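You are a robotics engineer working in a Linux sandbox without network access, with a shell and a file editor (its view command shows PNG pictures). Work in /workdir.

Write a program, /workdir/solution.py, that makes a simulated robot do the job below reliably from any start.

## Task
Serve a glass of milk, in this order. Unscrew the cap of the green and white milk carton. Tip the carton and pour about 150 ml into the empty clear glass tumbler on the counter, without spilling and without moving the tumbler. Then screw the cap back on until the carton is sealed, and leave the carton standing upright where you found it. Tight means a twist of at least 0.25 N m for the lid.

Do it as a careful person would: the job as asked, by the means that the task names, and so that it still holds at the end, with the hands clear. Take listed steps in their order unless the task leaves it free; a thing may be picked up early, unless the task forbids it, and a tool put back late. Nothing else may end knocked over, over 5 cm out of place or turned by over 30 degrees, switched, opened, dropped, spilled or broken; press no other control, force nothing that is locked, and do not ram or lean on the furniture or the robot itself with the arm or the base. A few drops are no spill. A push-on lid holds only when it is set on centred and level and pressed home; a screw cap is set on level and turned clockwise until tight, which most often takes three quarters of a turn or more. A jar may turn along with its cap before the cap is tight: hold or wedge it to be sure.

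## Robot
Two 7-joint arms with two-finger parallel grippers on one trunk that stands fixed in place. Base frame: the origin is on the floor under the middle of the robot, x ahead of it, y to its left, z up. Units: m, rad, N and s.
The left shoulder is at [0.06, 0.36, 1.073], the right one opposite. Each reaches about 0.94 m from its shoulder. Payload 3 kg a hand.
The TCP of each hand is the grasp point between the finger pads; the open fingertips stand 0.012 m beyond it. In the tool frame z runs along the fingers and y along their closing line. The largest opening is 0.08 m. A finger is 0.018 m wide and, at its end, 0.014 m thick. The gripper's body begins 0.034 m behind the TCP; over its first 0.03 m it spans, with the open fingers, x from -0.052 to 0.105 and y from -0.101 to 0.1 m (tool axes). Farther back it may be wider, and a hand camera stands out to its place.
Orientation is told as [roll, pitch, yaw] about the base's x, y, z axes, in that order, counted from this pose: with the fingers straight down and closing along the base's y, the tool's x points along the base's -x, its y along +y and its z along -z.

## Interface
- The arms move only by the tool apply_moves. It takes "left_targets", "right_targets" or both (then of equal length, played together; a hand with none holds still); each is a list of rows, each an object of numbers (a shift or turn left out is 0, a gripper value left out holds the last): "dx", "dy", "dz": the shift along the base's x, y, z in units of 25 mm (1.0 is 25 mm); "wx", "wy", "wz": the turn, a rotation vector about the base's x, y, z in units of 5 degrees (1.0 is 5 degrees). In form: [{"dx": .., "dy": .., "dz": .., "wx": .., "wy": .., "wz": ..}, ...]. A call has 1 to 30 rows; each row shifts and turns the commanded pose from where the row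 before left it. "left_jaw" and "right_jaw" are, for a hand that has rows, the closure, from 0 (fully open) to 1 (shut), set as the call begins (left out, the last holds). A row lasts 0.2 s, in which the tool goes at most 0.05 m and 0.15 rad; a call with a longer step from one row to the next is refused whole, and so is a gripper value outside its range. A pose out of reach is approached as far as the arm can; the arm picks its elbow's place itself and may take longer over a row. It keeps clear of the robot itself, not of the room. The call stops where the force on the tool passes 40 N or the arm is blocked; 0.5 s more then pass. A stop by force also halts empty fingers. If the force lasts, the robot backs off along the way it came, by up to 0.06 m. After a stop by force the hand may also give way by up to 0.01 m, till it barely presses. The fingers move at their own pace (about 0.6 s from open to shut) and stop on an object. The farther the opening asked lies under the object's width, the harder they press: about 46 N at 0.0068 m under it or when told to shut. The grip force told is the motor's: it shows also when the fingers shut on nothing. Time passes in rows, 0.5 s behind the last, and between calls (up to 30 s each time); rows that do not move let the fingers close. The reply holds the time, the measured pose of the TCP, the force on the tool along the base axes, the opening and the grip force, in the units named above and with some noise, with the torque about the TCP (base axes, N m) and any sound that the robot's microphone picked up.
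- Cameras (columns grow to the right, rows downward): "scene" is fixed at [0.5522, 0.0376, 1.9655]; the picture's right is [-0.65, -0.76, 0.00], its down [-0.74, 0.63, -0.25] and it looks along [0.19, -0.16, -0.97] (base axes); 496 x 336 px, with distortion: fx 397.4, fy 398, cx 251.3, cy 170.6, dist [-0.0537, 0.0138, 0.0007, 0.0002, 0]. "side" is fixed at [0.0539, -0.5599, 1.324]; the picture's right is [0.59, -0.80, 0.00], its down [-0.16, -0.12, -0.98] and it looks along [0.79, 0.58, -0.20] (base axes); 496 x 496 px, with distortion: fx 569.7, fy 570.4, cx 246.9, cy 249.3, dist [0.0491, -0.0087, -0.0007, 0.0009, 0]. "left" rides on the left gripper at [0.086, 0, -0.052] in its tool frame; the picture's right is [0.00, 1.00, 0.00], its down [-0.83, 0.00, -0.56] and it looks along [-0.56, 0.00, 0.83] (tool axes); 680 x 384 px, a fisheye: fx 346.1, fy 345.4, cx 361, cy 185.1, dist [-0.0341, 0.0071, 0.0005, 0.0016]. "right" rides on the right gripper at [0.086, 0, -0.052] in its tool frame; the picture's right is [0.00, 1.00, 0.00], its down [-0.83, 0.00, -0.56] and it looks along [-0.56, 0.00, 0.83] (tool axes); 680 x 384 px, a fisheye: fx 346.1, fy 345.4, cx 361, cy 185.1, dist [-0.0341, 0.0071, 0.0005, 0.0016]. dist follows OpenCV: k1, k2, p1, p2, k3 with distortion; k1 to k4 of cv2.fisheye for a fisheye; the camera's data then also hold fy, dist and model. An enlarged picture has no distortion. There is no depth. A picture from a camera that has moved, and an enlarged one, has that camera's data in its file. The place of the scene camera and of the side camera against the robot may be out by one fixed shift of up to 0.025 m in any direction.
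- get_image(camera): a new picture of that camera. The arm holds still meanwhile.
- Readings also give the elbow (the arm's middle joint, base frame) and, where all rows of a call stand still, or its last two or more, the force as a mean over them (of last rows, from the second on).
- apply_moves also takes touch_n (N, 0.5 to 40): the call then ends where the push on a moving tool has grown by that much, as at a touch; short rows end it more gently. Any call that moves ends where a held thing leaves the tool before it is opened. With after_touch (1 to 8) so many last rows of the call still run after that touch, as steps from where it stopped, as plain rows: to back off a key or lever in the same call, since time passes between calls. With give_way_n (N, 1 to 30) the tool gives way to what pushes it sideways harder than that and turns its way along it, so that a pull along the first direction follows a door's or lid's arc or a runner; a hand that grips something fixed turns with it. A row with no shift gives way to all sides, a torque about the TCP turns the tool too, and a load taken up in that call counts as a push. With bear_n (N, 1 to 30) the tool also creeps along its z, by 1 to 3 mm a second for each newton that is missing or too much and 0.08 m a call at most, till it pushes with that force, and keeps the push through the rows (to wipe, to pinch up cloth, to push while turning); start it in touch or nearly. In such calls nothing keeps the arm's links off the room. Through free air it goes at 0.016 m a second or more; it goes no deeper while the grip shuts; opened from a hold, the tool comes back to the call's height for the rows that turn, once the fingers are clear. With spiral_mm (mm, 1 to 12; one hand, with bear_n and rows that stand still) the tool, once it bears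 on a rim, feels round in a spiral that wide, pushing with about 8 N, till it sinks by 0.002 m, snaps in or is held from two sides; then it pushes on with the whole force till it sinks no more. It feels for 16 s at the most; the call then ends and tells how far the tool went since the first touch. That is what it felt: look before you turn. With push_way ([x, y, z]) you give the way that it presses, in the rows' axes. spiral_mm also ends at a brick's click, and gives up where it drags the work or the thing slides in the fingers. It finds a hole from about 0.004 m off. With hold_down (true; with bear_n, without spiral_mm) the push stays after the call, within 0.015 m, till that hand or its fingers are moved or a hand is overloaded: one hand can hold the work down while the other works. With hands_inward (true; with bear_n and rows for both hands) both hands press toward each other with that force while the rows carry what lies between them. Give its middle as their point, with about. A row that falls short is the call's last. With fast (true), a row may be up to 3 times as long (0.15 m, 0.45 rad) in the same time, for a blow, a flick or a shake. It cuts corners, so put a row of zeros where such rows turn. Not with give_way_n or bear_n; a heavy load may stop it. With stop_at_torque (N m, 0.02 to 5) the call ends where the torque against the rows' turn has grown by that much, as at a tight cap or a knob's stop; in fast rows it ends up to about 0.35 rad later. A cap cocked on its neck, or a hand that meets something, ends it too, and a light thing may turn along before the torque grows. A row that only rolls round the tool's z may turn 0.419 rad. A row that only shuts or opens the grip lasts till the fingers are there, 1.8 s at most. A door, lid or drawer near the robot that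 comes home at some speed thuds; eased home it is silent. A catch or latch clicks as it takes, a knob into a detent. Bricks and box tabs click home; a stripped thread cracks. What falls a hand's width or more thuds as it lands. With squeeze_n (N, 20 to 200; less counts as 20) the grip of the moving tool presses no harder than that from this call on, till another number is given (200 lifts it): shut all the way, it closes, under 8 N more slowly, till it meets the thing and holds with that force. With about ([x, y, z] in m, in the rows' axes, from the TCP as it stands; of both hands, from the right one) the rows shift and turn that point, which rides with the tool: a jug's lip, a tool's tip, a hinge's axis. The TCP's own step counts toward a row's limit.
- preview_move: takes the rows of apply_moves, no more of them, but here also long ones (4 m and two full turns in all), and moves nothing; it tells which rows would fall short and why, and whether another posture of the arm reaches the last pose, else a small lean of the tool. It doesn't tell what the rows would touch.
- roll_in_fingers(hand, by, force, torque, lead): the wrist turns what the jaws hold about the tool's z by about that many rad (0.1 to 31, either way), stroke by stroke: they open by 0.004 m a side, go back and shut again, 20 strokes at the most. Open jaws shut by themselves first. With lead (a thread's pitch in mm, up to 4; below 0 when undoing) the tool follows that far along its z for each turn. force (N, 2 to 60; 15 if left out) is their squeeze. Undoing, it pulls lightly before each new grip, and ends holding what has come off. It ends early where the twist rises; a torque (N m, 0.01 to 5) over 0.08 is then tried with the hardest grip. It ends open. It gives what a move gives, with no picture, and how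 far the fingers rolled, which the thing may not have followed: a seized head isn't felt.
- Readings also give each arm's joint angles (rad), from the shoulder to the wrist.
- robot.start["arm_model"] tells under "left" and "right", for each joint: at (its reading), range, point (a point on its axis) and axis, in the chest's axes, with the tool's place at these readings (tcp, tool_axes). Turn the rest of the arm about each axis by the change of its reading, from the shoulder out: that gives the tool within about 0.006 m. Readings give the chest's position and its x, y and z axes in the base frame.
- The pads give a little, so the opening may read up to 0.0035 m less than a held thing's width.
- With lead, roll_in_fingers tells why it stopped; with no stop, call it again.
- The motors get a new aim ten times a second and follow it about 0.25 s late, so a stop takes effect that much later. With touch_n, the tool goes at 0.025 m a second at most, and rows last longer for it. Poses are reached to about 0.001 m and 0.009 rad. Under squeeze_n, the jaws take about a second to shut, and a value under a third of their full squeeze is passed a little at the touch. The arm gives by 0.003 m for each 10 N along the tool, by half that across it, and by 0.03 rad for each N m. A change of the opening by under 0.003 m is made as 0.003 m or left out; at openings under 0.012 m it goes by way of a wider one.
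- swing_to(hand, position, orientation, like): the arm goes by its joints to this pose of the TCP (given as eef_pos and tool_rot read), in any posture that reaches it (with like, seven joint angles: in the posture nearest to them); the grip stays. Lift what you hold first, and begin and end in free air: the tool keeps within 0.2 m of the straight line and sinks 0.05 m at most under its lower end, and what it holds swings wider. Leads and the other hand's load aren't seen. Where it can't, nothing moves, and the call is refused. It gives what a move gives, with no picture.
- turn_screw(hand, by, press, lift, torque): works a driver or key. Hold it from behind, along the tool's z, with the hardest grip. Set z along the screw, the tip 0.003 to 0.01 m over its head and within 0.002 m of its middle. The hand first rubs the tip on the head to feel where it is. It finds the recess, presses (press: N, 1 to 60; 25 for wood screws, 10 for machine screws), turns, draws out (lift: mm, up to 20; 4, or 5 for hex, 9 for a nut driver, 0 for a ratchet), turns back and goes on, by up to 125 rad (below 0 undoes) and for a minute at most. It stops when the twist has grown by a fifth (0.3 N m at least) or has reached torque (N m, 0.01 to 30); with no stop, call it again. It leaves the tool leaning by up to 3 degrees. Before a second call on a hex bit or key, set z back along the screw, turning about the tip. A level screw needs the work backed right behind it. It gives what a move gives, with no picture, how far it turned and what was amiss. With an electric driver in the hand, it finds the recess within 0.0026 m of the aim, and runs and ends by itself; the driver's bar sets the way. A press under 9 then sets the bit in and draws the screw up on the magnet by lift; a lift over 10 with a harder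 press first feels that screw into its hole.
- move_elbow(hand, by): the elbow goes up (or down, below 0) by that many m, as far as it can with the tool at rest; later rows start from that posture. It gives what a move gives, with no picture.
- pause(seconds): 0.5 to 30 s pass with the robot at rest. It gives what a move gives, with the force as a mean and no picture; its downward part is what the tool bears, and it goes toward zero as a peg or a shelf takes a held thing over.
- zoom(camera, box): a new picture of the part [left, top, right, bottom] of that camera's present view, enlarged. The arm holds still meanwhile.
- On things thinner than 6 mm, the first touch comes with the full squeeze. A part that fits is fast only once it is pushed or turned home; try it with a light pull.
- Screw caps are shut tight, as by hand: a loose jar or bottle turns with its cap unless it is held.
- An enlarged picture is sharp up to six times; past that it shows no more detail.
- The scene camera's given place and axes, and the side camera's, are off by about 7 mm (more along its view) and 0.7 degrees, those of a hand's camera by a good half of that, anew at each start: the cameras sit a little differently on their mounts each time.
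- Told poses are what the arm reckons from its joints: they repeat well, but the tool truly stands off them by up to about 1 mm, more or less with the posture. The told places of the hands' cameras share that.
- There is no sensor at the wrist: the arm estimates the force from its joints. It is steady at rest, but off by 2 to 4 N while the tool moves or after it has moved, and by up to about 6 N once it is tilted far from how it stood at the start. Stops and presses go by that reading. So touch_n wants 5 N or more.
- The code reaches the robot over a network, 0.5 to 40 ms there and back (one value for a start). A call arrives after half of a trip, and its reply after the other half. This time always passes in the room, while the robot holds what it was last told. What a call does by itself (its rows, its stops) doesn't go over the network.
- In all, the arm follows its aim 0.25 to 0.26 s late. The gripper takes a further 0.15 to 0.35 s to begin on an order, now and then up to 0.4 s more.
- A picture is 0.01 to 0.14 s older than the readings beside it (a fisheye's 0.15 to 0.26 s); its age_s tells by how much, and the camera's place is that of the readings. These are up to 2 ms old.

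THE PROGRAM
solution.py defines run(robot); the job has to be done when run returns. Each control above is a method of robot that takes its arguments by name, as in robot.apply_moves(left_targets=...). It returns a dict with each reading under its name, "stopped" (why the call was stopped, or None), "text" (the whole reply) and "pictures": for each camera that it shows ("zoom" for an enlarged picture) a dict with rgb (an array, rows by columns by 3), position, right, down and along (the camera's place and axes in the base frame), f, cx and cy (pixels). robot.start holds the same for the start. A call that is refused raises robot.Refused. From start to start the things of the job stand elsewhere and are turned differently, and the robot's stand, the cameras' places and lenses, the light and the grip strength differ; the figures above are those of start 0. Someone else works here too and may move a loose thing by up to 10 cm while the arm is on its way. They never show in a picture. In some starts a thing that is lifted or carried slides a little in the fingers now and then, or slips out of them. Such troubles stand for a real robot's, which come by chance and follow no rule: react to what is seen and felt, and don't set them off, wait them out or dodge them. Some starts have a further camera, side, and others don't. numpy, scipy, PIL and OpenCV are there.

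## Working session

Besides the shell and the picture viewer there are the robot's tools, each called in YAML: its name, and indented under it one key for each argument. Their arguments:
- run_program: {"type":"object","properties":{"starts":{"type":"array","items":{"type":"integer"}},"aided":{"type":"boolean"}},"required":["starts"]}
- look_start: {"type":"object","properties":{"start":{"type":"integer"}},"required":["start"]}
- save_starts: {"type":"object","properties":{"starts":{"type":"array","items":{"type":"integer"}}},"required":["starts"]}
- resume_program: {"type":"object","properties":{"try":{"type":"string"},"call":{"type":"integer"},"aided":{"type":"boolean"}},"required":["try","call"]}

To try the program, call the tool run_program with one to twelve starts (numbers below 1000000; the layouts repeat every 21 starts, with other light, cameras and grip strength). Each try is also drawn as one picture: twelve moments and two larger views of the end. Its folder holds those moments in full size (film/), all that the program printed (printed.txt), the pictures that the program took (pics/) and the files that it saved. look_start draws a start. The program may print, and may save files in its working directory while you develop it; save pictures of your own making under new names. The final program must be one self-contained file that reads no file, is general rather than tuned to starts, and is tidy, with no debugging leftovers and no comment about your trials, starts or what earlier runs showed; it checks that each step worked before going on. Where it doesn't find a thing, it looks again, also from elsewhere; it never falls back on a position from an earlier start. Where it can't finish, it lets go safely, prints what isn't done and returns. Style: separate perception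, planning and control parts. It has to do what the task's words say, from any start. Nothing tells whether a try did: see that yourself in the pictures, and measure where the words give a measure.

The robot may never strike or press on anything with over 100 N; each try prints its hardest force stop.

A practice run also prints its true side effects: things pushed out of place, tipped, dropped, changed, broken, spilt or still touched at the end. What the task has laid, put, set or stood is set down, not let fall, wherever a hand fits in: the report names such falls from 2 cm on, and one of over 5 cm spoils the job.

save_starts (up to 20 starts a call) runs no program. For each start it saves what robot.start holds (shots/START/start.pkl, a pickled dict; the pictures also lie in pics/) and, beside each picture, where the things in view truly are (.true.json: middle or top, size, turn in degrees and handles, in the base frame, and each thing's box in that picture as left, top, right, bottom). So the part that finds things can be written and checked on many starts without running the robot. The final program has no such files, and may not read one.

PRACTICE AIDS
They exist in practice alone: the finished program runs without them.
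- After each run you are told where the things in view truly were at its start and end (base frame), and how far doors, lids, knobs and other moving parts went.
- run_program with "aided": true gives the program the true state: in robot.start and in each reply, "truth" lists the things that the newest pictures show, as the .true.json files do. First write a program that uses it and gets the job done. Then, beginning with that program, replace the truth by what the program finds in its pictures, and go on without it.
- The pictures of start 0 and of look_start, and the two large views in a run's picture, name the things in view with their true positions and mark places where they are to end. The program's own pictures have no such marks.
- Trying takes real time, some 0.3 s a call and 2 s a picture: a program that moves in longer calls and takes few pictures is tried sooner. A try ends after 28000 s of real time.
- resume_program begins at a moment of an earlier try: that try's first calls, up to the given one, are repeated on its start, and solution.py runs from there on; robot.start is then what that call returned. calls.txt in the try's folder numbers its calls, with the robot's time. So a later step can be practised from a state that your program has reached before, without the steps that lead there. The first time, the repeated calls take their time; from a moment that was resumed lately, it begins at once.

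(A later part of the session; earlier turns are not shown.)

```bash
cd /workdir; mkdir -p dev v; cat > dev/mont.py <<'E'
import sys,cv2,numpy as np
def mont(ims,cols,size=None,labels=None):
    if size is None: size=(max(i.shape[1] for i in ims),max(i.shape[0] for i in ims))
    rows=(len(ims)+cols-1)//cols
    out=np.zeros((rows*size[1],cols*size[0],3),np.uint8)
    for k,im in enumerate(ims):
        s=min(size[0]/im.shape[1],size[1]/im.shape[0])
        im=cv2.resize(im,(int(im.shape[1]*s),int(im.shape[0]*s)),interpolation=cv2.INTER_AREA if s<1 else cv2.INTER_CUBIC)
        r,c=divmod(k,cols)
        out[r*size[1]:r*size[1]+im.shape[0],c*size[0]:c*size[0]+im.shape[1]]=im
        if labels: cv2.putText(out,str(labels[k]),(c*size[0]+4,r*size[1]+18),0,0.55,(255,0,255),2)
    return out
if __name__=='__main__':
    out=sys.argv[1];cols=int(sys.argv[2]);w=int(sys.argv[3]);fs=sys.argv[4:]
    ims=[cv2.imread(f) for f in fs]
    h=int(w*max(i.shape[0]/i.shape[1] for i in ims))
    cv2.imwrite(out,mont(ims,cols,(w,h),[f.replace('/pics/','/').replace('.png','')[-22:] for f in fs]))
E
python3 dev/mont.py v/a.png 4 496 $(for i in 1 2 3 4 5 6 8 9 12 13 14 16 17 19 21 28; do echo shots/$i/pics/000_scene.png; done)
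python3 dev/mont.py v/b.png 4 496 $(for i in 1 2 4 6 9 12 14 16 17 19 24 25; do echo shots/$i/pics/000_side.png; done)
```

```text
(no output)
```

View /workdir/v/a.png

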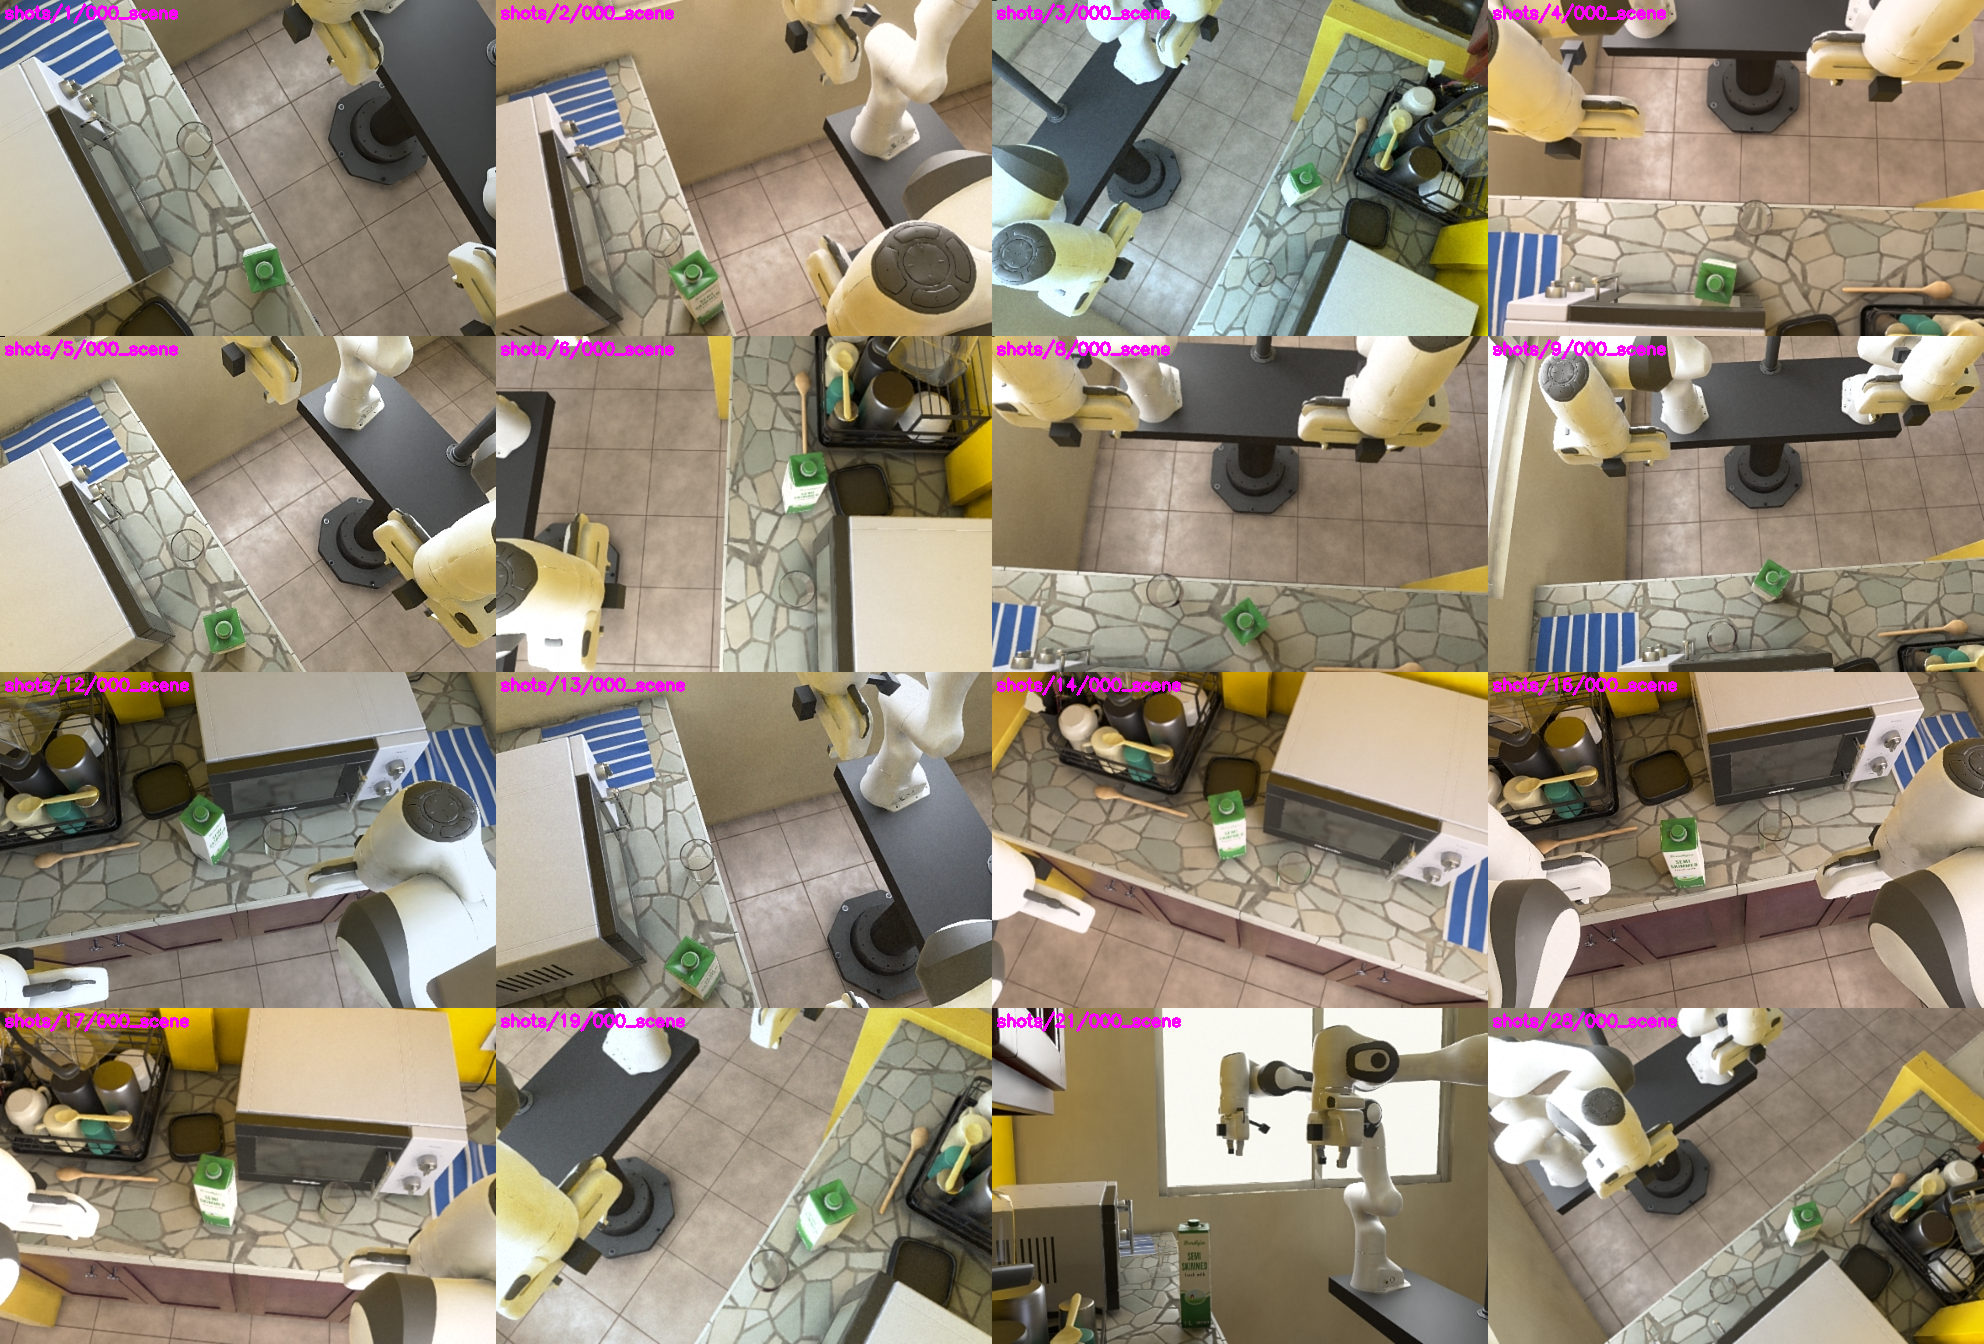

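View /workdir/v/b.png

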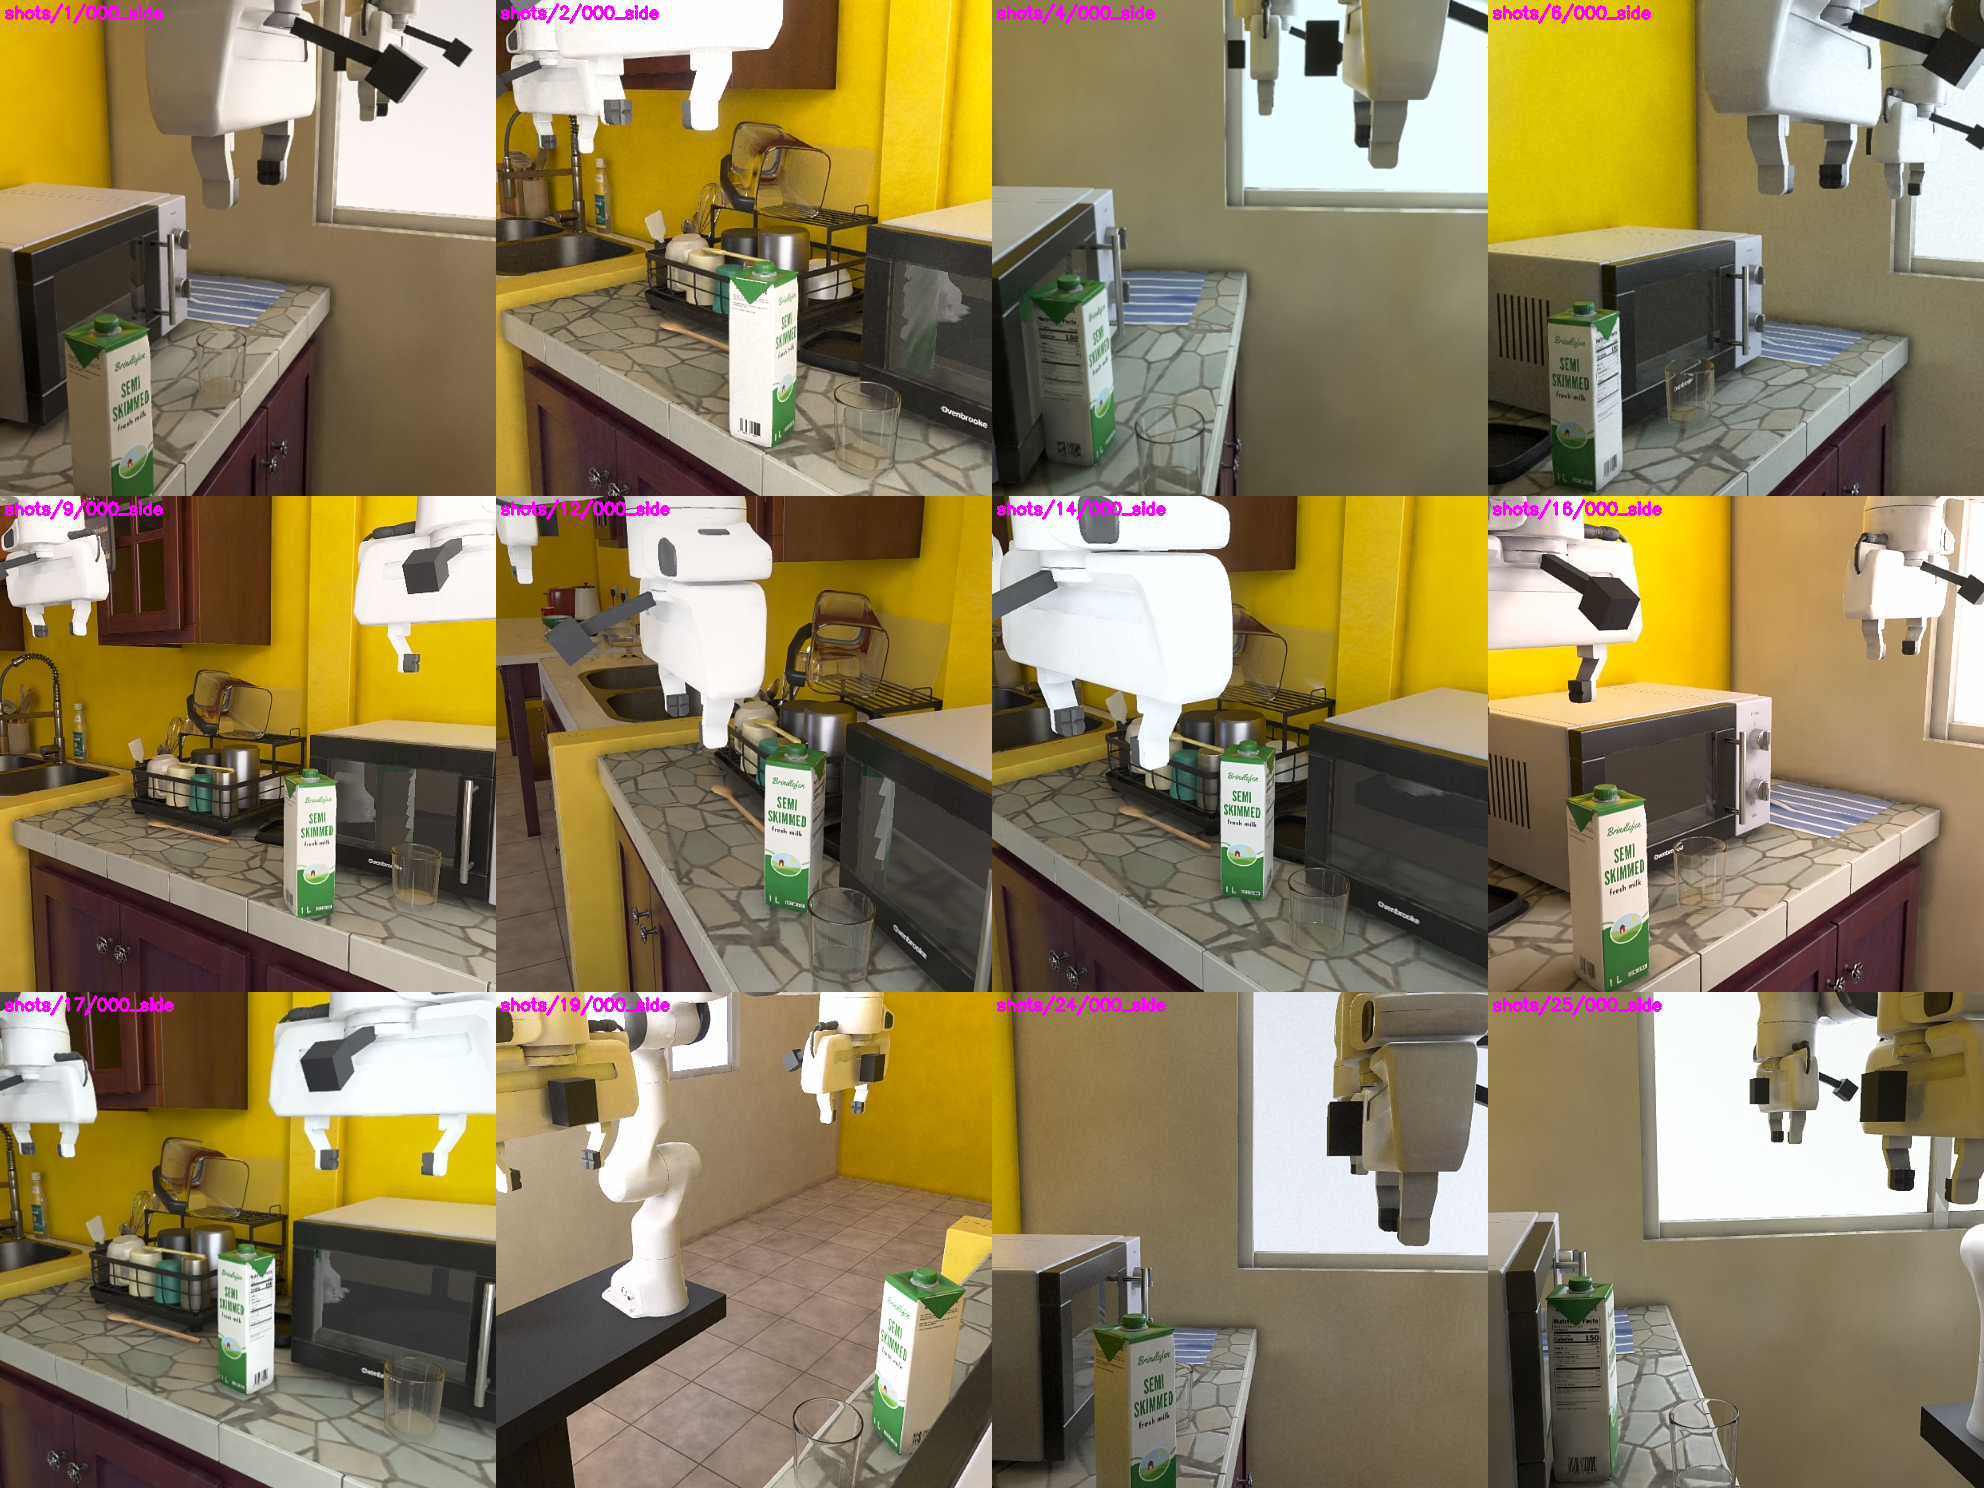

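```bash
cd /workdir; cat > dev/base.py <<'E'
import numpy as np, cv2
from scipy.spatial.transform import Rotation as Rot
DOWN = np.diag([-1.0, 1.0, -1.0])
X, Y, Z = np.eye(3)
def unit(v): return v / np.linalg.norm(v, axis=-1, keepdims=True)
def turn(v): return Rot.from_rotvec(v).as_matrix()
def turn_of(m): return Rot.from_matrix(m).as_rotvec()
def axes_from_rpy(rpy): return Rot.from_euler("xyz", rpy).as_matrix() @ DOWN
def rpy_from_axes(m):
    import warnings
    with warnings.catch_warnings():
        warnings.simplefilter("ignore")
        return Rot.from_matrix(m @ DOWN.T).as_euler("xyz")
def skew(a): return np.array([[0,-a[2],a[1]],[a[2],0,-a[0]],[-a[1],a[0],0]])
class Cam:
    def __init__(s, p):
        s.rgb = p.get("rgb"); s.pos = np.array(p["position"], float)
        m = np.column_stack([p["right"], p["down"], p["along"]]); u, _, vt = np.linalg.svd(m); s.axes = u @ vt
        s.f = np.array([p["f"], p.get("fy", p["f"])]); s.c = np.array([p["cx"], p["cy"]])
        s.dist = np.array(p.get("dist", np.zeros(5)), float); s.fish = p.get("model") == "fisheye"
    def project(s, pts):
        q = (np.asarray(pts) - s.pos) @ s.axes
        k = s.dist
        if s.fish:
            r = np.hypot(q[..., 0], q[..., 1]) + 1e-12; t = np.arctan2(r, q[..., 2]); t2 = t * t
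            xy = q[..., :2] * (t * (1 + t2 * (k[0] + t2 * (k[1] + t2 * (k[2] + t2 * k[3])))) / r)[..., None]
        else:
            z = np.maximum(q[..., 2], 1e-6); x, y = q[..., 0] / z, q[..., 1] / z; r2 = np.minimum(x * x + y * y, 2.0)
            g = 1 + r2 * (k[0] + r2 * (k[1] + r2 * k[4]))
            xy = np.stack([x * g + 2 * k[2] * x * y + k[3] * (r2 + 2 * x * x), y * g + k[2] * (r2 + 2 * y * y) + 2 * k[3] * x * y], -1)
        return xy * s.f + s.c
    def rays(s, px):
        px = np.asarray(px, float); K = np.array([[s.f[0], 0, s.c[0]], [0, s.f[1], s.c[1]], [0, 0, 1]])
        u = (cv2.fisheye.undistortPoints if s.fish else cv2.undistortPoints)(px.reshape(-1, 1, 2), K, s.dist).reshape(px.shape)
        return unit(np.concatenate([u, np.ones(u.shape[:-1] + (1,))], -1)) @ s.axes.T
    def on_plane(s, px, z):
        d = s.rays(px); return s.pos + d * ((z - s.pos[2]) / d[..., 2])[..., None]
class Chain:
    def __init__(s, start, hand):
        m = start["arm_model"][hand]; chest = np.array(start["chest position"])
        s.q0 = np.array(m["at"]); s.lo, s.hi = np.array(m["range"]).T
        s.p = np.array(m["point"]) + chest; s.a = unit(np.array(m["axis"]))
        s.tcp = np.array(m["tcp"]) + chest
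        u, _, vt = np.linalg.svd(np.array(m["tool_axes"]).T); s.R0 = u @ vt
        s.K = np.array([skew(a) for a in s.a]); s.K2 = s.K @ s.K
        p, a = s.p, s.a
        fore = a[4] * np.sign(a[4] @ (p[4] - p[3])); tz = s.R0[:, 2]
        out = unit((s.tcp - p[4]) - tz * (tz @ (s.tcp - p[4])))
        B = []
        for t in (0.0, 0.33, 0.66, 1.0): B.append((2, p[1] + t * (p[2] - p[1]), 0.07))
        for t in (-0.05, 0.05): B.append((3, p[3] + t * a[3], 0.07))
        for t in (0.31, 0.25, 0.2): B.append((4, p[4] - t * fore, 0.062))
        for t in (0.17, 0.12, 0.07): B.append((4, p[4] - t * fore + 0.08 * a[5], 0.04))
        B.append((4, p[4] + 0.075 * a[5], 0.058)); B.append((4, p[4] + 0.035 * a[5], 0.058))
        B.append((5, p[4] - 0.005 * a[5], 0.055))
        for t in (-0.035, 0.0, 0.035): B.append((5, p[4] + 0.088 * out + t * tz, 0.052))
        B.append((5, p[4] + 0.044 * out - 0.02 * tz, 0.052))
        B.append((6, s.tcp - 0.13 * tz, 0.052))
        s.link = np.array([b[0] for b in B]); s.ball = np.array([b[1] for b in B]); s.rad = np.array([b[2] for b in B])
    def frames(s, q):
        q = np.atleast_2d(q) - s.q0; n = len(q)
        R = np.broadcast_to(np.eye(3), (n, 3, 3)); t = np.zeros((n, 3)); Rs = []; ts = []
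        for j in range(7):
            r = np.eye(3) + np.sin(q[:, j])[:, None, None] * s.K[j] + (1 - np.cos(q[:, j]))[:, None, None] * s.K2[j]
            t = t + np.einsum("nij,nj->ni", R, s.p[j] - r @ s.p[j]); R = R @ r
            Rs.append(R); ts.append(t)
        return np.stack(Rs, 1), np.stack(ts, 1)
    def fk(s, q):
        R, t = s.frames(q); return R[:, 6] @ s.tcp + t[:, 6], R[:, 6] @ s.R0
    def balls(s, q):
        R, t = s.frames(q); return np.einsum("nkij,kj->nki", R[:, s.link], s.ball) + t[:, s.link]
    def jac(s, q):
        R, t = s.frames(q); tcp = R[:, 6] @ s.tcp + t[:, 6]
        a = np.einsum("nkij,kj->nki", R, s.a); p = np.einsum("nkij,kj->nki", R, s.p) + t
        return tcp, R[:, 6] @ s.R0, np.concatenate([np.cross(a, tcp[:, None] - p), 0.3 * a], 2).transpose(0, 2, 1)
    def ik(s, q, pos, axes, iters=40):
        q = np.atleast_2d(q).copy()
        for _ in range(iters + 1):
            p, R, J = s.jac(q)
            e = np.concatenate([pos - p, 0.3 * turn_of(axes @ R.transpose(0, 2, 1))], 1)
            err = np.linalg.norm(e, axis=1)
            if _ == iters or err.max() < 1e-4: break
            dq = (J.transpose(0, 2, 1) @ np.linalg.solve(J @ J.transpose(0, 2, 1) + (1e-5 + 0.05 * err ** 2)[:, None, None] * np.eye(6), e[..., None]))[..., 0]
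            dq *= np.minimum(1, 0.5 / (np.abs(dq).max(1, keepdims=True) + 1e-9))
            q = np.clip(q + dq, s.lo + 0.02, s.hi - 0.02)
        return q, err
def side_axes(az, up=1):
    z = np.array([np.cos(az), np.sin(az), 0]); x = Z * up
    return np.column_stack([x, np.cross(z, x), z])
def load(s):
    import pickle, json, glob
    d = pickle.load(open(f"/workdir/shots/{s}/start.pkl", "rb")); th = {}
    for f in glob.glob(f"/workdir/shots/{s}/pics/*.true.json"):
        for t in json.load(open(f))["things"]: th[t["name"]] = t
    return d, th
E
cat > dev/t1.py <<'E'
from base import *
from mont import mont
np.set_printoptions(precision=2,suppress=True,linewidth=200)
ims=[]
for s,c in((21,'scene'),(4,'scene'),(12,'side'),(4,'side')):
    d,th=load(s); cam=Cam(d['pictures'][c]); im=cv2.resize(cam.rgb[...,::-1],None,fx=2,fy=2)
    for h in('left','right'):
        ch=Chain(d,h); b=ch.balls(ch.q0)[0]
        for p,r in zip(b,ch.rad):
            z=(p-cam.pos)@cam.axes[:,2]
            if z>0.1: cv2.circle(im,tuple((2*cam.project(p)).astype(int).tolist()),int(2*cam.f[0]*r/z),(0,0,255),1)
    ims.append(im)
cv2.imwrite('../v/a.png',mont(ims,2,(900,620)))
# counter edge etc. in top view
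ims=[]
for s in (3,4,9,14):
    d,th=load(s); cam=Cam(d['pictures']['scene'])
    ys,xs=np.meshgrid(np.arange(0.6,-0.7,-0.0015),np.arange(1.2,0.55,-0.0015))
    px=cam.project(np.stack([xs,ys,0*xs+0.9],-1)).astype(np.float32)
    im=cv2.remap(cam.rgb[...,::-1].copy(),px,None,cv2.INTER_CUBIC)
    for x in np.arange(0.6,1.2,0.1): r=int((1.2-x)/0.0015); cv2.line(im,(0,r),(40,r),(255,0,255)); cv2.putText(im,f'{x:.1f}',(42,r),0,0.4,(255,0,255))
    for y in np.arange(-0.6,0.6,0.1): r=int((0.6-y)/0.0015); cv2.putText(im,f'|{y:.1f}',(r,430),0,0.4,(255,0,255))
    ims.append(im)
cv2.imwrite('../v/b.png',mont(ims,2))
E
cd dev; python3 t1.py
```

```text
(no output)
```

View /workdir/v/a.png

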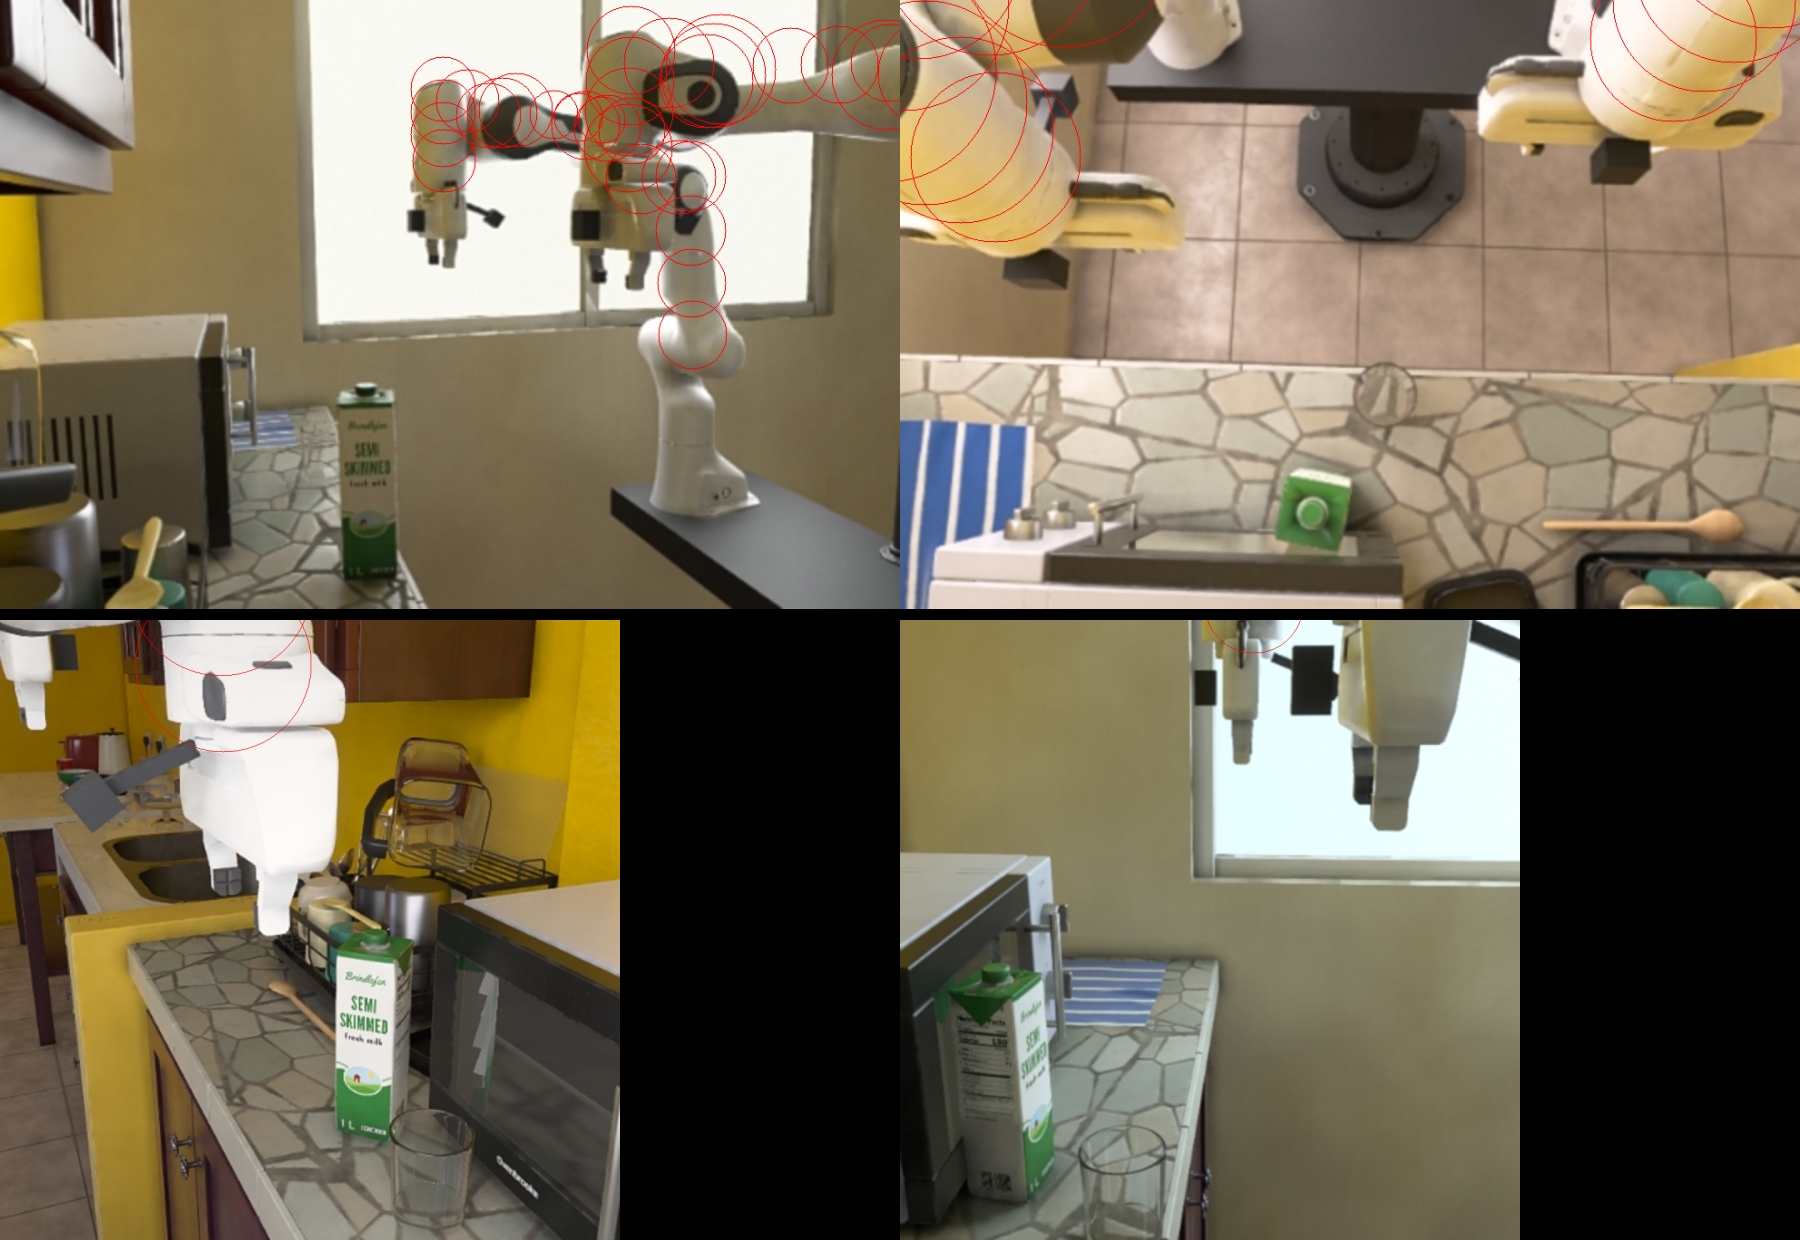

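View /workdir/v/b.png

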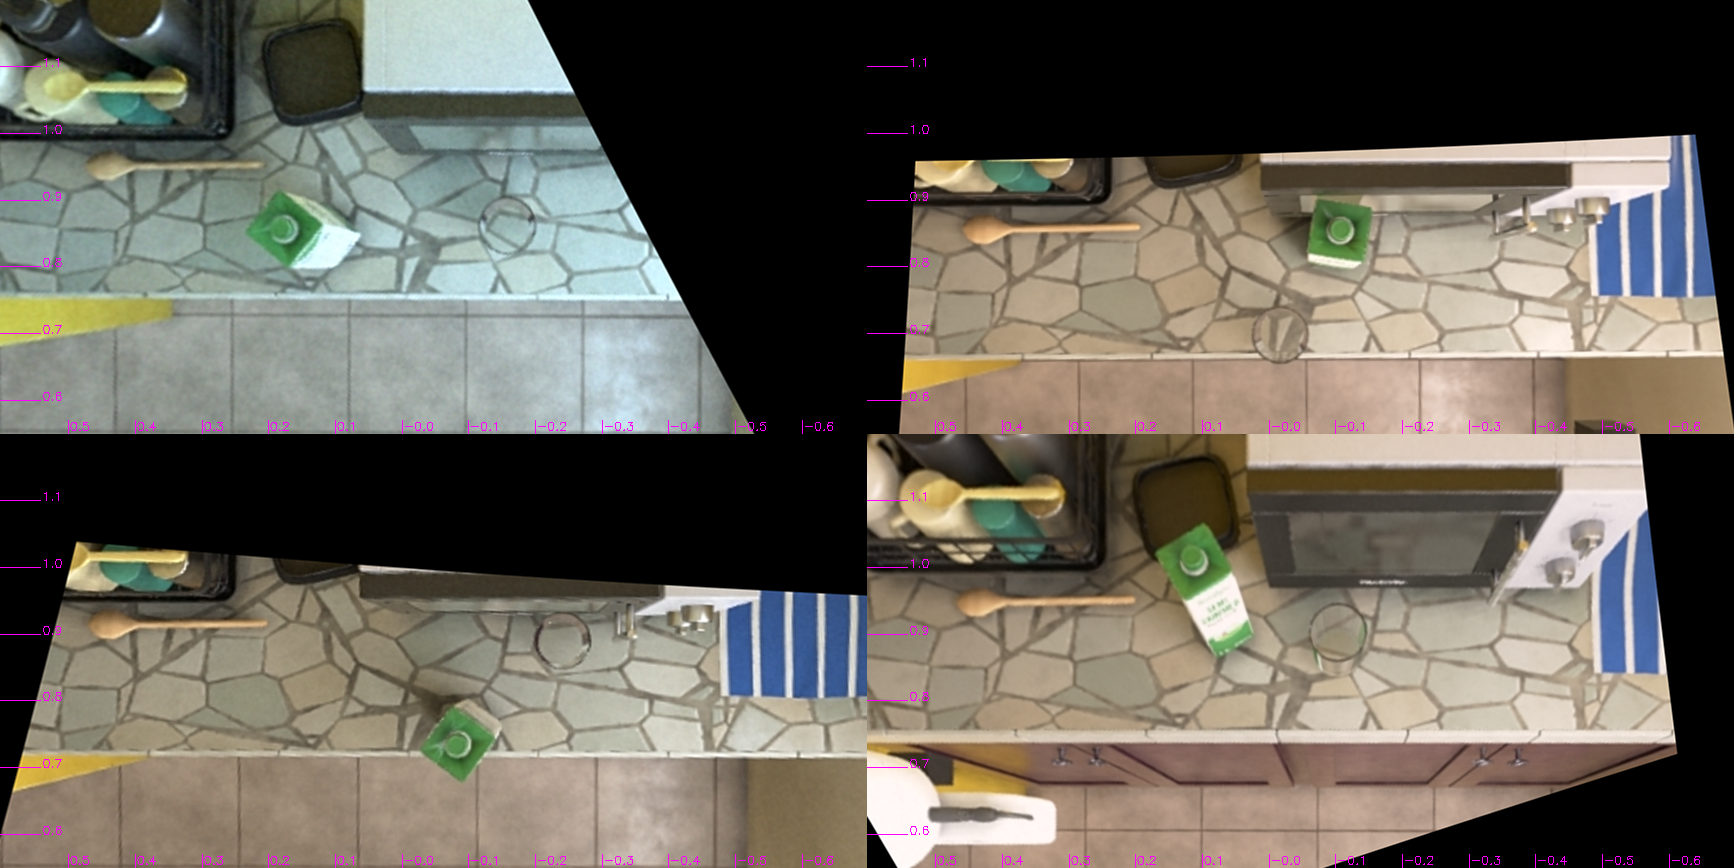

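```bash
cd /workdir/dev; cat > t2.py <<'E'
from base import *
import time
np.set_printoptions(precision=2,suppress=True,linewidth=200)
d,th=load(0); rng=np.random.default_rng(0)
def show(h,pos,R,tag):
    ch=Chain(d,h); t=time.time()
    q,e=ch.ik(rng.uniform(ch.lo,ch.hi,(600,7))*[.5,.7,.7,1,1,1,1],np.array(pos),R,60)
    q=q[e<1e-3]; 
    if not len(q): print(tag,h,'none'); return
    m=np.minimum(q-ch.lo,ch.hi-q).min(1); b=ch.balls(q); low=np.where(b[...,0]+ch.rad>0.65,b[...,2]-ch.rad,9).min(1)
    print(tag,h,len(q),round(time.time()-t,2))
    k=np.argsort(q[:,4]); seen=set()
    for i in np.argsort(-m):
        key=(round(q[i,4]/0.9),q[i,6]>-0.8,b[i,4,2]>1.073)
        if key in seen or m[i]<0.15 or abs(q[i,0])>1.8 or q[i,1]<-0.5: continue
        seen.add(key); print('   ',q[i],'m %.2f low %.3f'%(m[i],low[i]),'elbow',b[i,4:6].mean(0))
for az in(-35,0,35):
    show('left',(0.8,0.08,1.04),side_axes(np.radians(az)),f'grasp{az}')
show('left',(0.6,0.0,1.06),side_axes(np.radians(-30)),f'work')
show('right',(0.8,-0.1,1.04),side_axes(np.radians(10)),f'grasp')
show('right',(0.6,0.0,1.06),side_axes(np.radians(30)),f'work')
E
python3 t2.py
```

```text
grasp-35 left 152 0.15
    [-0.44  0.82  0.94  1.64  2.63  0.5  -0.19] m 0.23 low 0.988 elbow [0.33 0.41 1.25]
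grasp0 left 201 0.14
    [ 1.28  0.99 -1.14  1.58 -2.36  0.37  0.16] m 0.50 low 0.988 elbow [0.21 0.11 1.22]
    [-0.27  0.73  0.83  1.76 -2.71  0.99 -0.8 ] m 0.15 low 0.988 elbow [0.32 0.37 1.27]
grasp35 left 256 0.14
    [ 0.57  0.73  0.01  1.47 -1.81  1.26 -0.91] m 1.00 low 0.988 elbow [0.29 0.21 1.25]
    [ 1.1   0.89 -0.77  1.47 -1.35  0.91 -0.9 ] m 0.84 low 0.988 elbow [0.24 0.13 1.23]
    [ 0.01  0.9   0.8   1.51 -2.26  1.59 -1.04] m 0.60 low 0.988 elbow [0.34 0.3  1.22]
    [ 1.39  1.37 -1.38  1.54 -0.52  0.53 -1.22] m 0.36 low 0.988 elbow [0.2  0.07 1.12]
    [ 1.42  1.53 -1.5   1.56 -0.18  0.48 -1.41] m 0.20 low 0.988 elbow [0.19 0.06 1.08]
work left none
grasp right 56 0.14
work right none
```

```bash
cd /workdir/dev; cat >> base.py <<'E'
def _ang(a, u, v):
    u = u - np.multiply.outer(u @ a, a); v = v - np.multiply.outer(v @ a, a)
    return np.arctan2(np.cross(u, v) @ a, np.sum(u * v, -1))
def _two(a, b, p, q, sign):
    al, be = q @ a, p @ b; g2 = np.sum(p * p, -1) - al ** 2 - be ** 2
    c = np.multiply.outer(al, a) + np.multiply.outer(be + 0 * al, b) + np.multiply.outer(sign * np.sqrt(np.where(g2 > 0, g2, np.nan)), np.cross(a, b))
    return _ang(a, c, q), _ang(b, p + 0 * c, c)
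def _rot(s, j, t): return np.eye(3) + np.sin(t)[:, None, None] * s.K[j] + (1 - np.cos(t))[:, None, None] * s.K2[j]
def postures(s, pos, axes, n=72):
    last = np.tile(np.linspace(s.lo[6], s.hi[6], n), 4) - s.q0[6]
    s1 = np.repeat([1, 1, -1, -1], n); s2 = np.repeat([1, -1, 1, -1], n)
    S, E, W, a = s.p[0], s.p[3], s.p[4], s.a
    T = lambda m: m.transpose(0, 2, 1); mv = lambda m, v: np.einsum("nij,nj->ni", m, v)
    R = axes @ s.R0.T; G = R @ T(_rot(s, 6, last))
    w = pos + R @ (s.p[6] - s.tcp) + G @ (W - s.p[6])
    u, v = W - E, S - E
    with np.errstate(invalid="ignore"):
        d = np.arccos((u @ u + v @ v - np.sum((w - S) ** 2, 1)) / (2 * np.sqrt((u @ u) * (v @ v))))
    t0 = _ang(a[3], u, v); t4 = t0 - np.sign(t0) * d
    R4 = _rot(s, 3, t4)
    t5, t6 = _two(a[4], a[5], mv(T(G), S - w), E + T(R4) @ v - W, s1)
    U = G @ T(R4 @ _rot(s, 4, t5) @ _rot(s, 5, t6))
    t1, t2 = _two(a[0], a[1], a[2], U @ a[2], s2)
    t3 = _ang(a[2], a[3], T(_rot(s, 0, t1) @ _rot(s, 1, t2)) @ U @ a[3])
    q = np.column_stack([t1, t2, t3, t4, t5, t6, last]) + s.q0
    q = (q - s.lo + 1e-9) % (2 * np.pi) + s.lo
    return q[np.all(q <= s.hi, 1)]
Chain.postures = postures
def margin(s, q): return np.minimum(q - s.lo, s.hi - q).min(-1)
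Chain.margin = margin
E
cat > t2.py <<'E'
from base import *
import time
np.set_printoptions(precision=2,suppress=True,linewidth=200)
d,th=load(0)
ch=Chain(d,'left'); t=time.time(); q=ch.postures(np.array([.8,.08,1.04]),side_axes(0.3)); print(time.time()-t,len(q))
p,R=ch.fk(q); print(np.abs(p-[.8,.08,1.04]).max(),np.abs(R-side_axes(.3)).max())
for h in('left','right'):
  ch=Chain(d,h)
  print(h,' az:',' '.join('%7d'%a for a in range(-90,91,10)))
  for pos in((.6,0),(.7,0.15),(.7,0.0),(.74,-.11),(.8,.08),(.82,-.09),(.92,.1)):
    row=[]
    for az in range(-90,91,10):
        q=ch.postures(np.array([*pos,1.04]),side_axes(np.radians(az)),200)
        q=q[q[:,1]>-0.3]
        if len(q):
            b=ch.balls(q); low=np.where(b[...,0]+ch.rad>0.65,b[...,2]-ch.rad,9).min(1); q=q[low>0.915]
        if not len(q): row.append('      -'); continue
        m=ch.margin(q); i=m.argmax(); row.append('%3d%+4.1f'%(m[i]*100,q[i,4]))
    print('%4.2f %5.2f'%pos,' '.join(row))
E
python3 t2.py
```

```text
0.001232147216796875 48
9.254585411344607e-06 3.0867632785058673e-09
left  az:     -90     -80     -70     -60     -50     -40     -30     -20     -10       0      10      20      30      40      50      60      70      80      90
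0.60  0.00  98+1.8  92+1.7  89+1.9  55+2.3  22+2.6       -       -  14-2.7  46-2.4  83-2.0  91-1.8  96-1.7 106-1.3 114-1.3 111-1.4  99-1.2  86-1.3  69-1.3       -
0.70  0.15 113+1.4 106+1.8 103+1.8  99+1.8  79+2.1  41+2.5   9+2.8       -       -  28-2.6  64-2.2  98-1.9 101-1.8 109-1.8 108-1.3 107-1.3  99-1.4  85-1.4  67-1.2
0.70  0.00 111+1.7 113+1.7 102+1.8  82+2.0  41+2.4   7+2.8       -   2-2.8  36-2.5  77-2.1  99-1.8 107-1.8 112-1.7 103-1.7  89-1.3  75-1.3  44-1.2       -       -
0.74 -0.11  88+1.8  94+1.8  94+1.9  77+2.1  33+2.5       -       -  30-2.6  76-2.1  91-1.9  95-1.8  88-1.8  76-1.8  51-2.0       -       -       -       -       -
0.80  0.08  83+1.8  95+1.9 101+1.8  98+1.9  83+2.0  43+2.4   5+2.8       -  10-2.8  50-2.4  86-2.0  99-1.8 100-1.7  93-1.6  80-1.8  63-1.5       -       -       -
0.82 -0.09  44+2.0  69+1.9  79+2.0  81+2.0  69+2.2  20+2.7       -  27-2.6  71-2.1  80-2.0  78-2.0  67-1.9  23-0.5       -       -       -       -       -       -
0.92  0.10       -       -  47+2.1  67+2.0  75+2.0  74+2.1  54+2.3   3-0.1  12-2.7  65-2.2  76-2.1  73-2.0  63-1.8       -       -       -       -       -       -
right  az:     -90     -80     -70     -60     -50     -40     -30     -20     -10       0      10      20      30      40      50      60      70      80      90
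0.60  0.00       -  69-1.3  86-1.3  99-1.2 111-1.4 114-1.3 106-1.3  96-1.7  91-1.7  83-2.0  46-2.4  14-2.7       -       -  22+2.6  55+2.3  89+1.9  92+1.7  98+1.8
0.70  0.15       -       -       -       -       -  42-1.2  72-1.8  87-1.8  96-1.9  95-1.9  84-2.0  46-2.4   4-2.8       -  15+2.7  61+2.2  88+2.0  98+1.9  94+1.9
0.70  0.00       -       -  44-1.2  75-1.3  89-1.3 103-1.7 112-1.7 108-1.8  98-1.8  77-2.1  36-2.5   2-2.8       -   6+2.8  41+2.4  82+2.0 102+1.8 112+1.7 111+1.7
0.74 -0.11       -  52-1.1  78-1.4  93-1.5 102-1.8 111-1.7 107-1.8 100-1.9  79-2.1  38-2.5   5-2.8       -   4+2.8  37+2.5  78+2.1 100+1.9 112+1.7 102+1.8 105+1.6
0.80  0.08       -       -       -       -       -       -  63-1.9  78-1.9  87-2.0  84-2.0  69-2.2  20-2.7       -  13+2.7  64+2.2  83+2.0  86+1.9  80+1.9  65+2.0
0.82 -0.09       -       -       -  55-1.5  76-1.8  90-1.7  99-1.8  98-1.9  85-2.0  48-2.4   7-2.8       -  10+2.8  52+2.3  86+2.0  99+1.8  98+1.8  89+1.7  74+1.8
0.92  0.10       -       -       -       -       -       -       -       -       -       -       -       -       -       -       -       -       -       -       -
```

```bash
cd /workdir/dev; cat > ctl.py <<'E'
np.set_printoptions(precision=4, suppress=True, linewidth=200)
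class Bot:
    def __init__(s, robot):
        s.r = robot; s.st = dict(robot.start); s.truth = {}
        s.note(robot.start)
        s.ch = {h: Chain(robot.start, h) for h in ("left", "right")} if "arm_model" in robot.start else None
    def note(s, rep):
        s.st.update(rep); s.st["stopped"] = rep.get("stopped")
        tr = rep.get("truth")
        if tr:
            for t in (tr["things"] if isinstance(tr, dict) else tr): s.truth[t["name"]] = t
        return rep
    def pose(s, h): return np.array(s.st[h + "_eef_pos"]), axes_from_rpy(s.st[h + "_tool_rot"])
    def q(s, h): return np.array(s.st[h + "_joint angles"])
    def log(s, tag, h):
        st = s.st
        print(f"{st['clock']:.1f} {tag} {h[0]} p", st[h + "_eef_pos"], "r", st[h + "_tool_rot"], "q", np.round(s.q(h), 2).tolist(), "F", st[h + "_contact_force"], "M", st[h + "_moment"], "w", st[h + "_width"], st[h + "_finger_force"], "STOP " + str(st["stopped"]) if st["stopped"] else "")
    def rows(s, h, d, w, n, **kw):
        row = dict(zip(("dx", "dy", "dz", "wx", "wy", "wz"), [float(v) for v in (*(np.asarray(d) / n / 0.025), *(np.degrees(w) / n / 5))]))
        return s.note(s.r.apply_moves(**{h + "_targets": [row] * n}, **kw))
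    def move(s, h, pos, R=None, step=0.02, astep=0.1, **kw):
        p0, R0 = s.pose(h); d = np.asarray(pos) - p0; w = np.zeros(3) if R is None else turn_of(R @ R0.T)
        n = int(min(30, max(1, np.ceil(np.linalg.norm(d) / step), np.ceil(np.linalg.norm(w) / astep))))
        rep = s.rows(h, d, w, n, **kw)
        p1, R1 = s.pose(h); s.log("move e=%s a=%.3f" % (np.round((p1 - pos) * 1000, 1), 0 if R is None else np.linalg.norm(turn_of(R @ R1.T))), h); return rep
    def jaw(s, h, v, **kw):
        rep = s.rows(h, np.zeros(3), np.zeros(3), 1, **{h + "_jaw": v}, **kw); s.log("jaw", h); return rep
    def swing(s, h, pos, R, like=None):
        kw = {} if like is None else {"like": [float(v) for v in like]}
        rep = s.note(s.r.swing_to(hand=h, position=[float(v) for v in pos], orientation=[float(v) for v in rpy_from_axes(R)], **kw))
        p1, R1 = s.pose(h); s.log("swing e=%s a=%.3f like %s" % (np.round((p1 - pos) * 1000, 1), np.linalg.norm(turn_of(R @ R1.T)), None if like is None else np.round(like, 2).tolist()), h); return rep
    def best(s, h, pos, R, f=None):
        ch = s.ch[h]; q = ch.postures(np.asarray(pos), R, 200); q = q[q[:, 1] > -0.6]
        if f: q = q[f(q)]
        return q[(np.minimum(ch.margin(q), 0.6) - 0.05 * np.linalg.norm(q - s.q(h), axis=1)).argmax()]
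    def look(s, c): return s.note(s.r.get_image(camera=c))["pictures"][c]
def top_axes(yaw): return turn(Z * yaw) @ DOWN
E
cat > e1.py <<'E'
def run(robot):
    b = Bot(robot); print(robot.start.keys()); print(robot.start.get("truth"))
    c = np.array(b.truth["milk carton"]["centre"]); az = np.radians((b.truth["milk carton"]["yaw"] + 45) % 90 - 45)
    R = side_axes(az); g = np.array([c[0], c[1], 1.04]) - 0.004 * R[:, 2]
    pre = g - 0.15 * R[:, 2]
    b.move("right", [0.4, -0.4, 1.35])
    hi = pre + [-0.05, 0.1, 0.15]
    rep = b.swing("left", hi, R, b.best("left", hi, R)); print(rep["text"])
    b.look("left")
    rep = b.move("left", pre, R); print(rep["text"], rep["pictures"].keys())
    b.look("left")
    b.move("left", g - 0.06 * R[:, 2], R); b.look("left")
    b.move("left", g, R, step=0.01); b.look("left")
    b.jaw("left", 1.0)
    b.note(robot.pause(seconds=1)); b.log("pause", "left")
    b.move("left", g + [0, 0, 0.02], R, step=0.005)
    b.note(robot.pause(seconds=1)); b.log("pause", "left"); b.look("left"); print(b.truth["milk carton"])
    w = np.array([0.62, 0.0, 1.06])
    b.move("left", w, R); b.note(robot.pause(seconds=1)); b.log("pause", "left"); b.look("side"); print(b.truth["milk carton"], b.truth["lid"])
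    cap = np.array(b.truth["lid"]["centre"])
    Rc = top_axes(np.radians(70))
    b.move("right", cap + [0, 0, 0.15], Rc); b.look("right")
    b.move("right", cap + [0, 0, 0.05], Rc); b.look("right")
    b.move("right", cap + [0, 0, 0.008], Rc, step=0.005); b.look("right"); b.look("side")
    b.note(robot.zoom(camera="side", box=[100, 150, 300, 350]))
    for k in range(3):
        rep = b.note(robot.roll_in_fingers(hand="right", by=-6.28, force=40, lead=-3)); print(rep["text"]); b.look("right"); print(b.truth["lid"])
        if b.st["right_finger_force"] > 5: break
    b.move("right", b.pose("right")[0] + [0, 0, 0.04], step=0.005); b.look("right"); b.look("side"); print(b.truth["milk carton"], b.truth["lid"])
E
cat base.py ctl.py e1.py > ../solution.py
```

```text
(no output)
```

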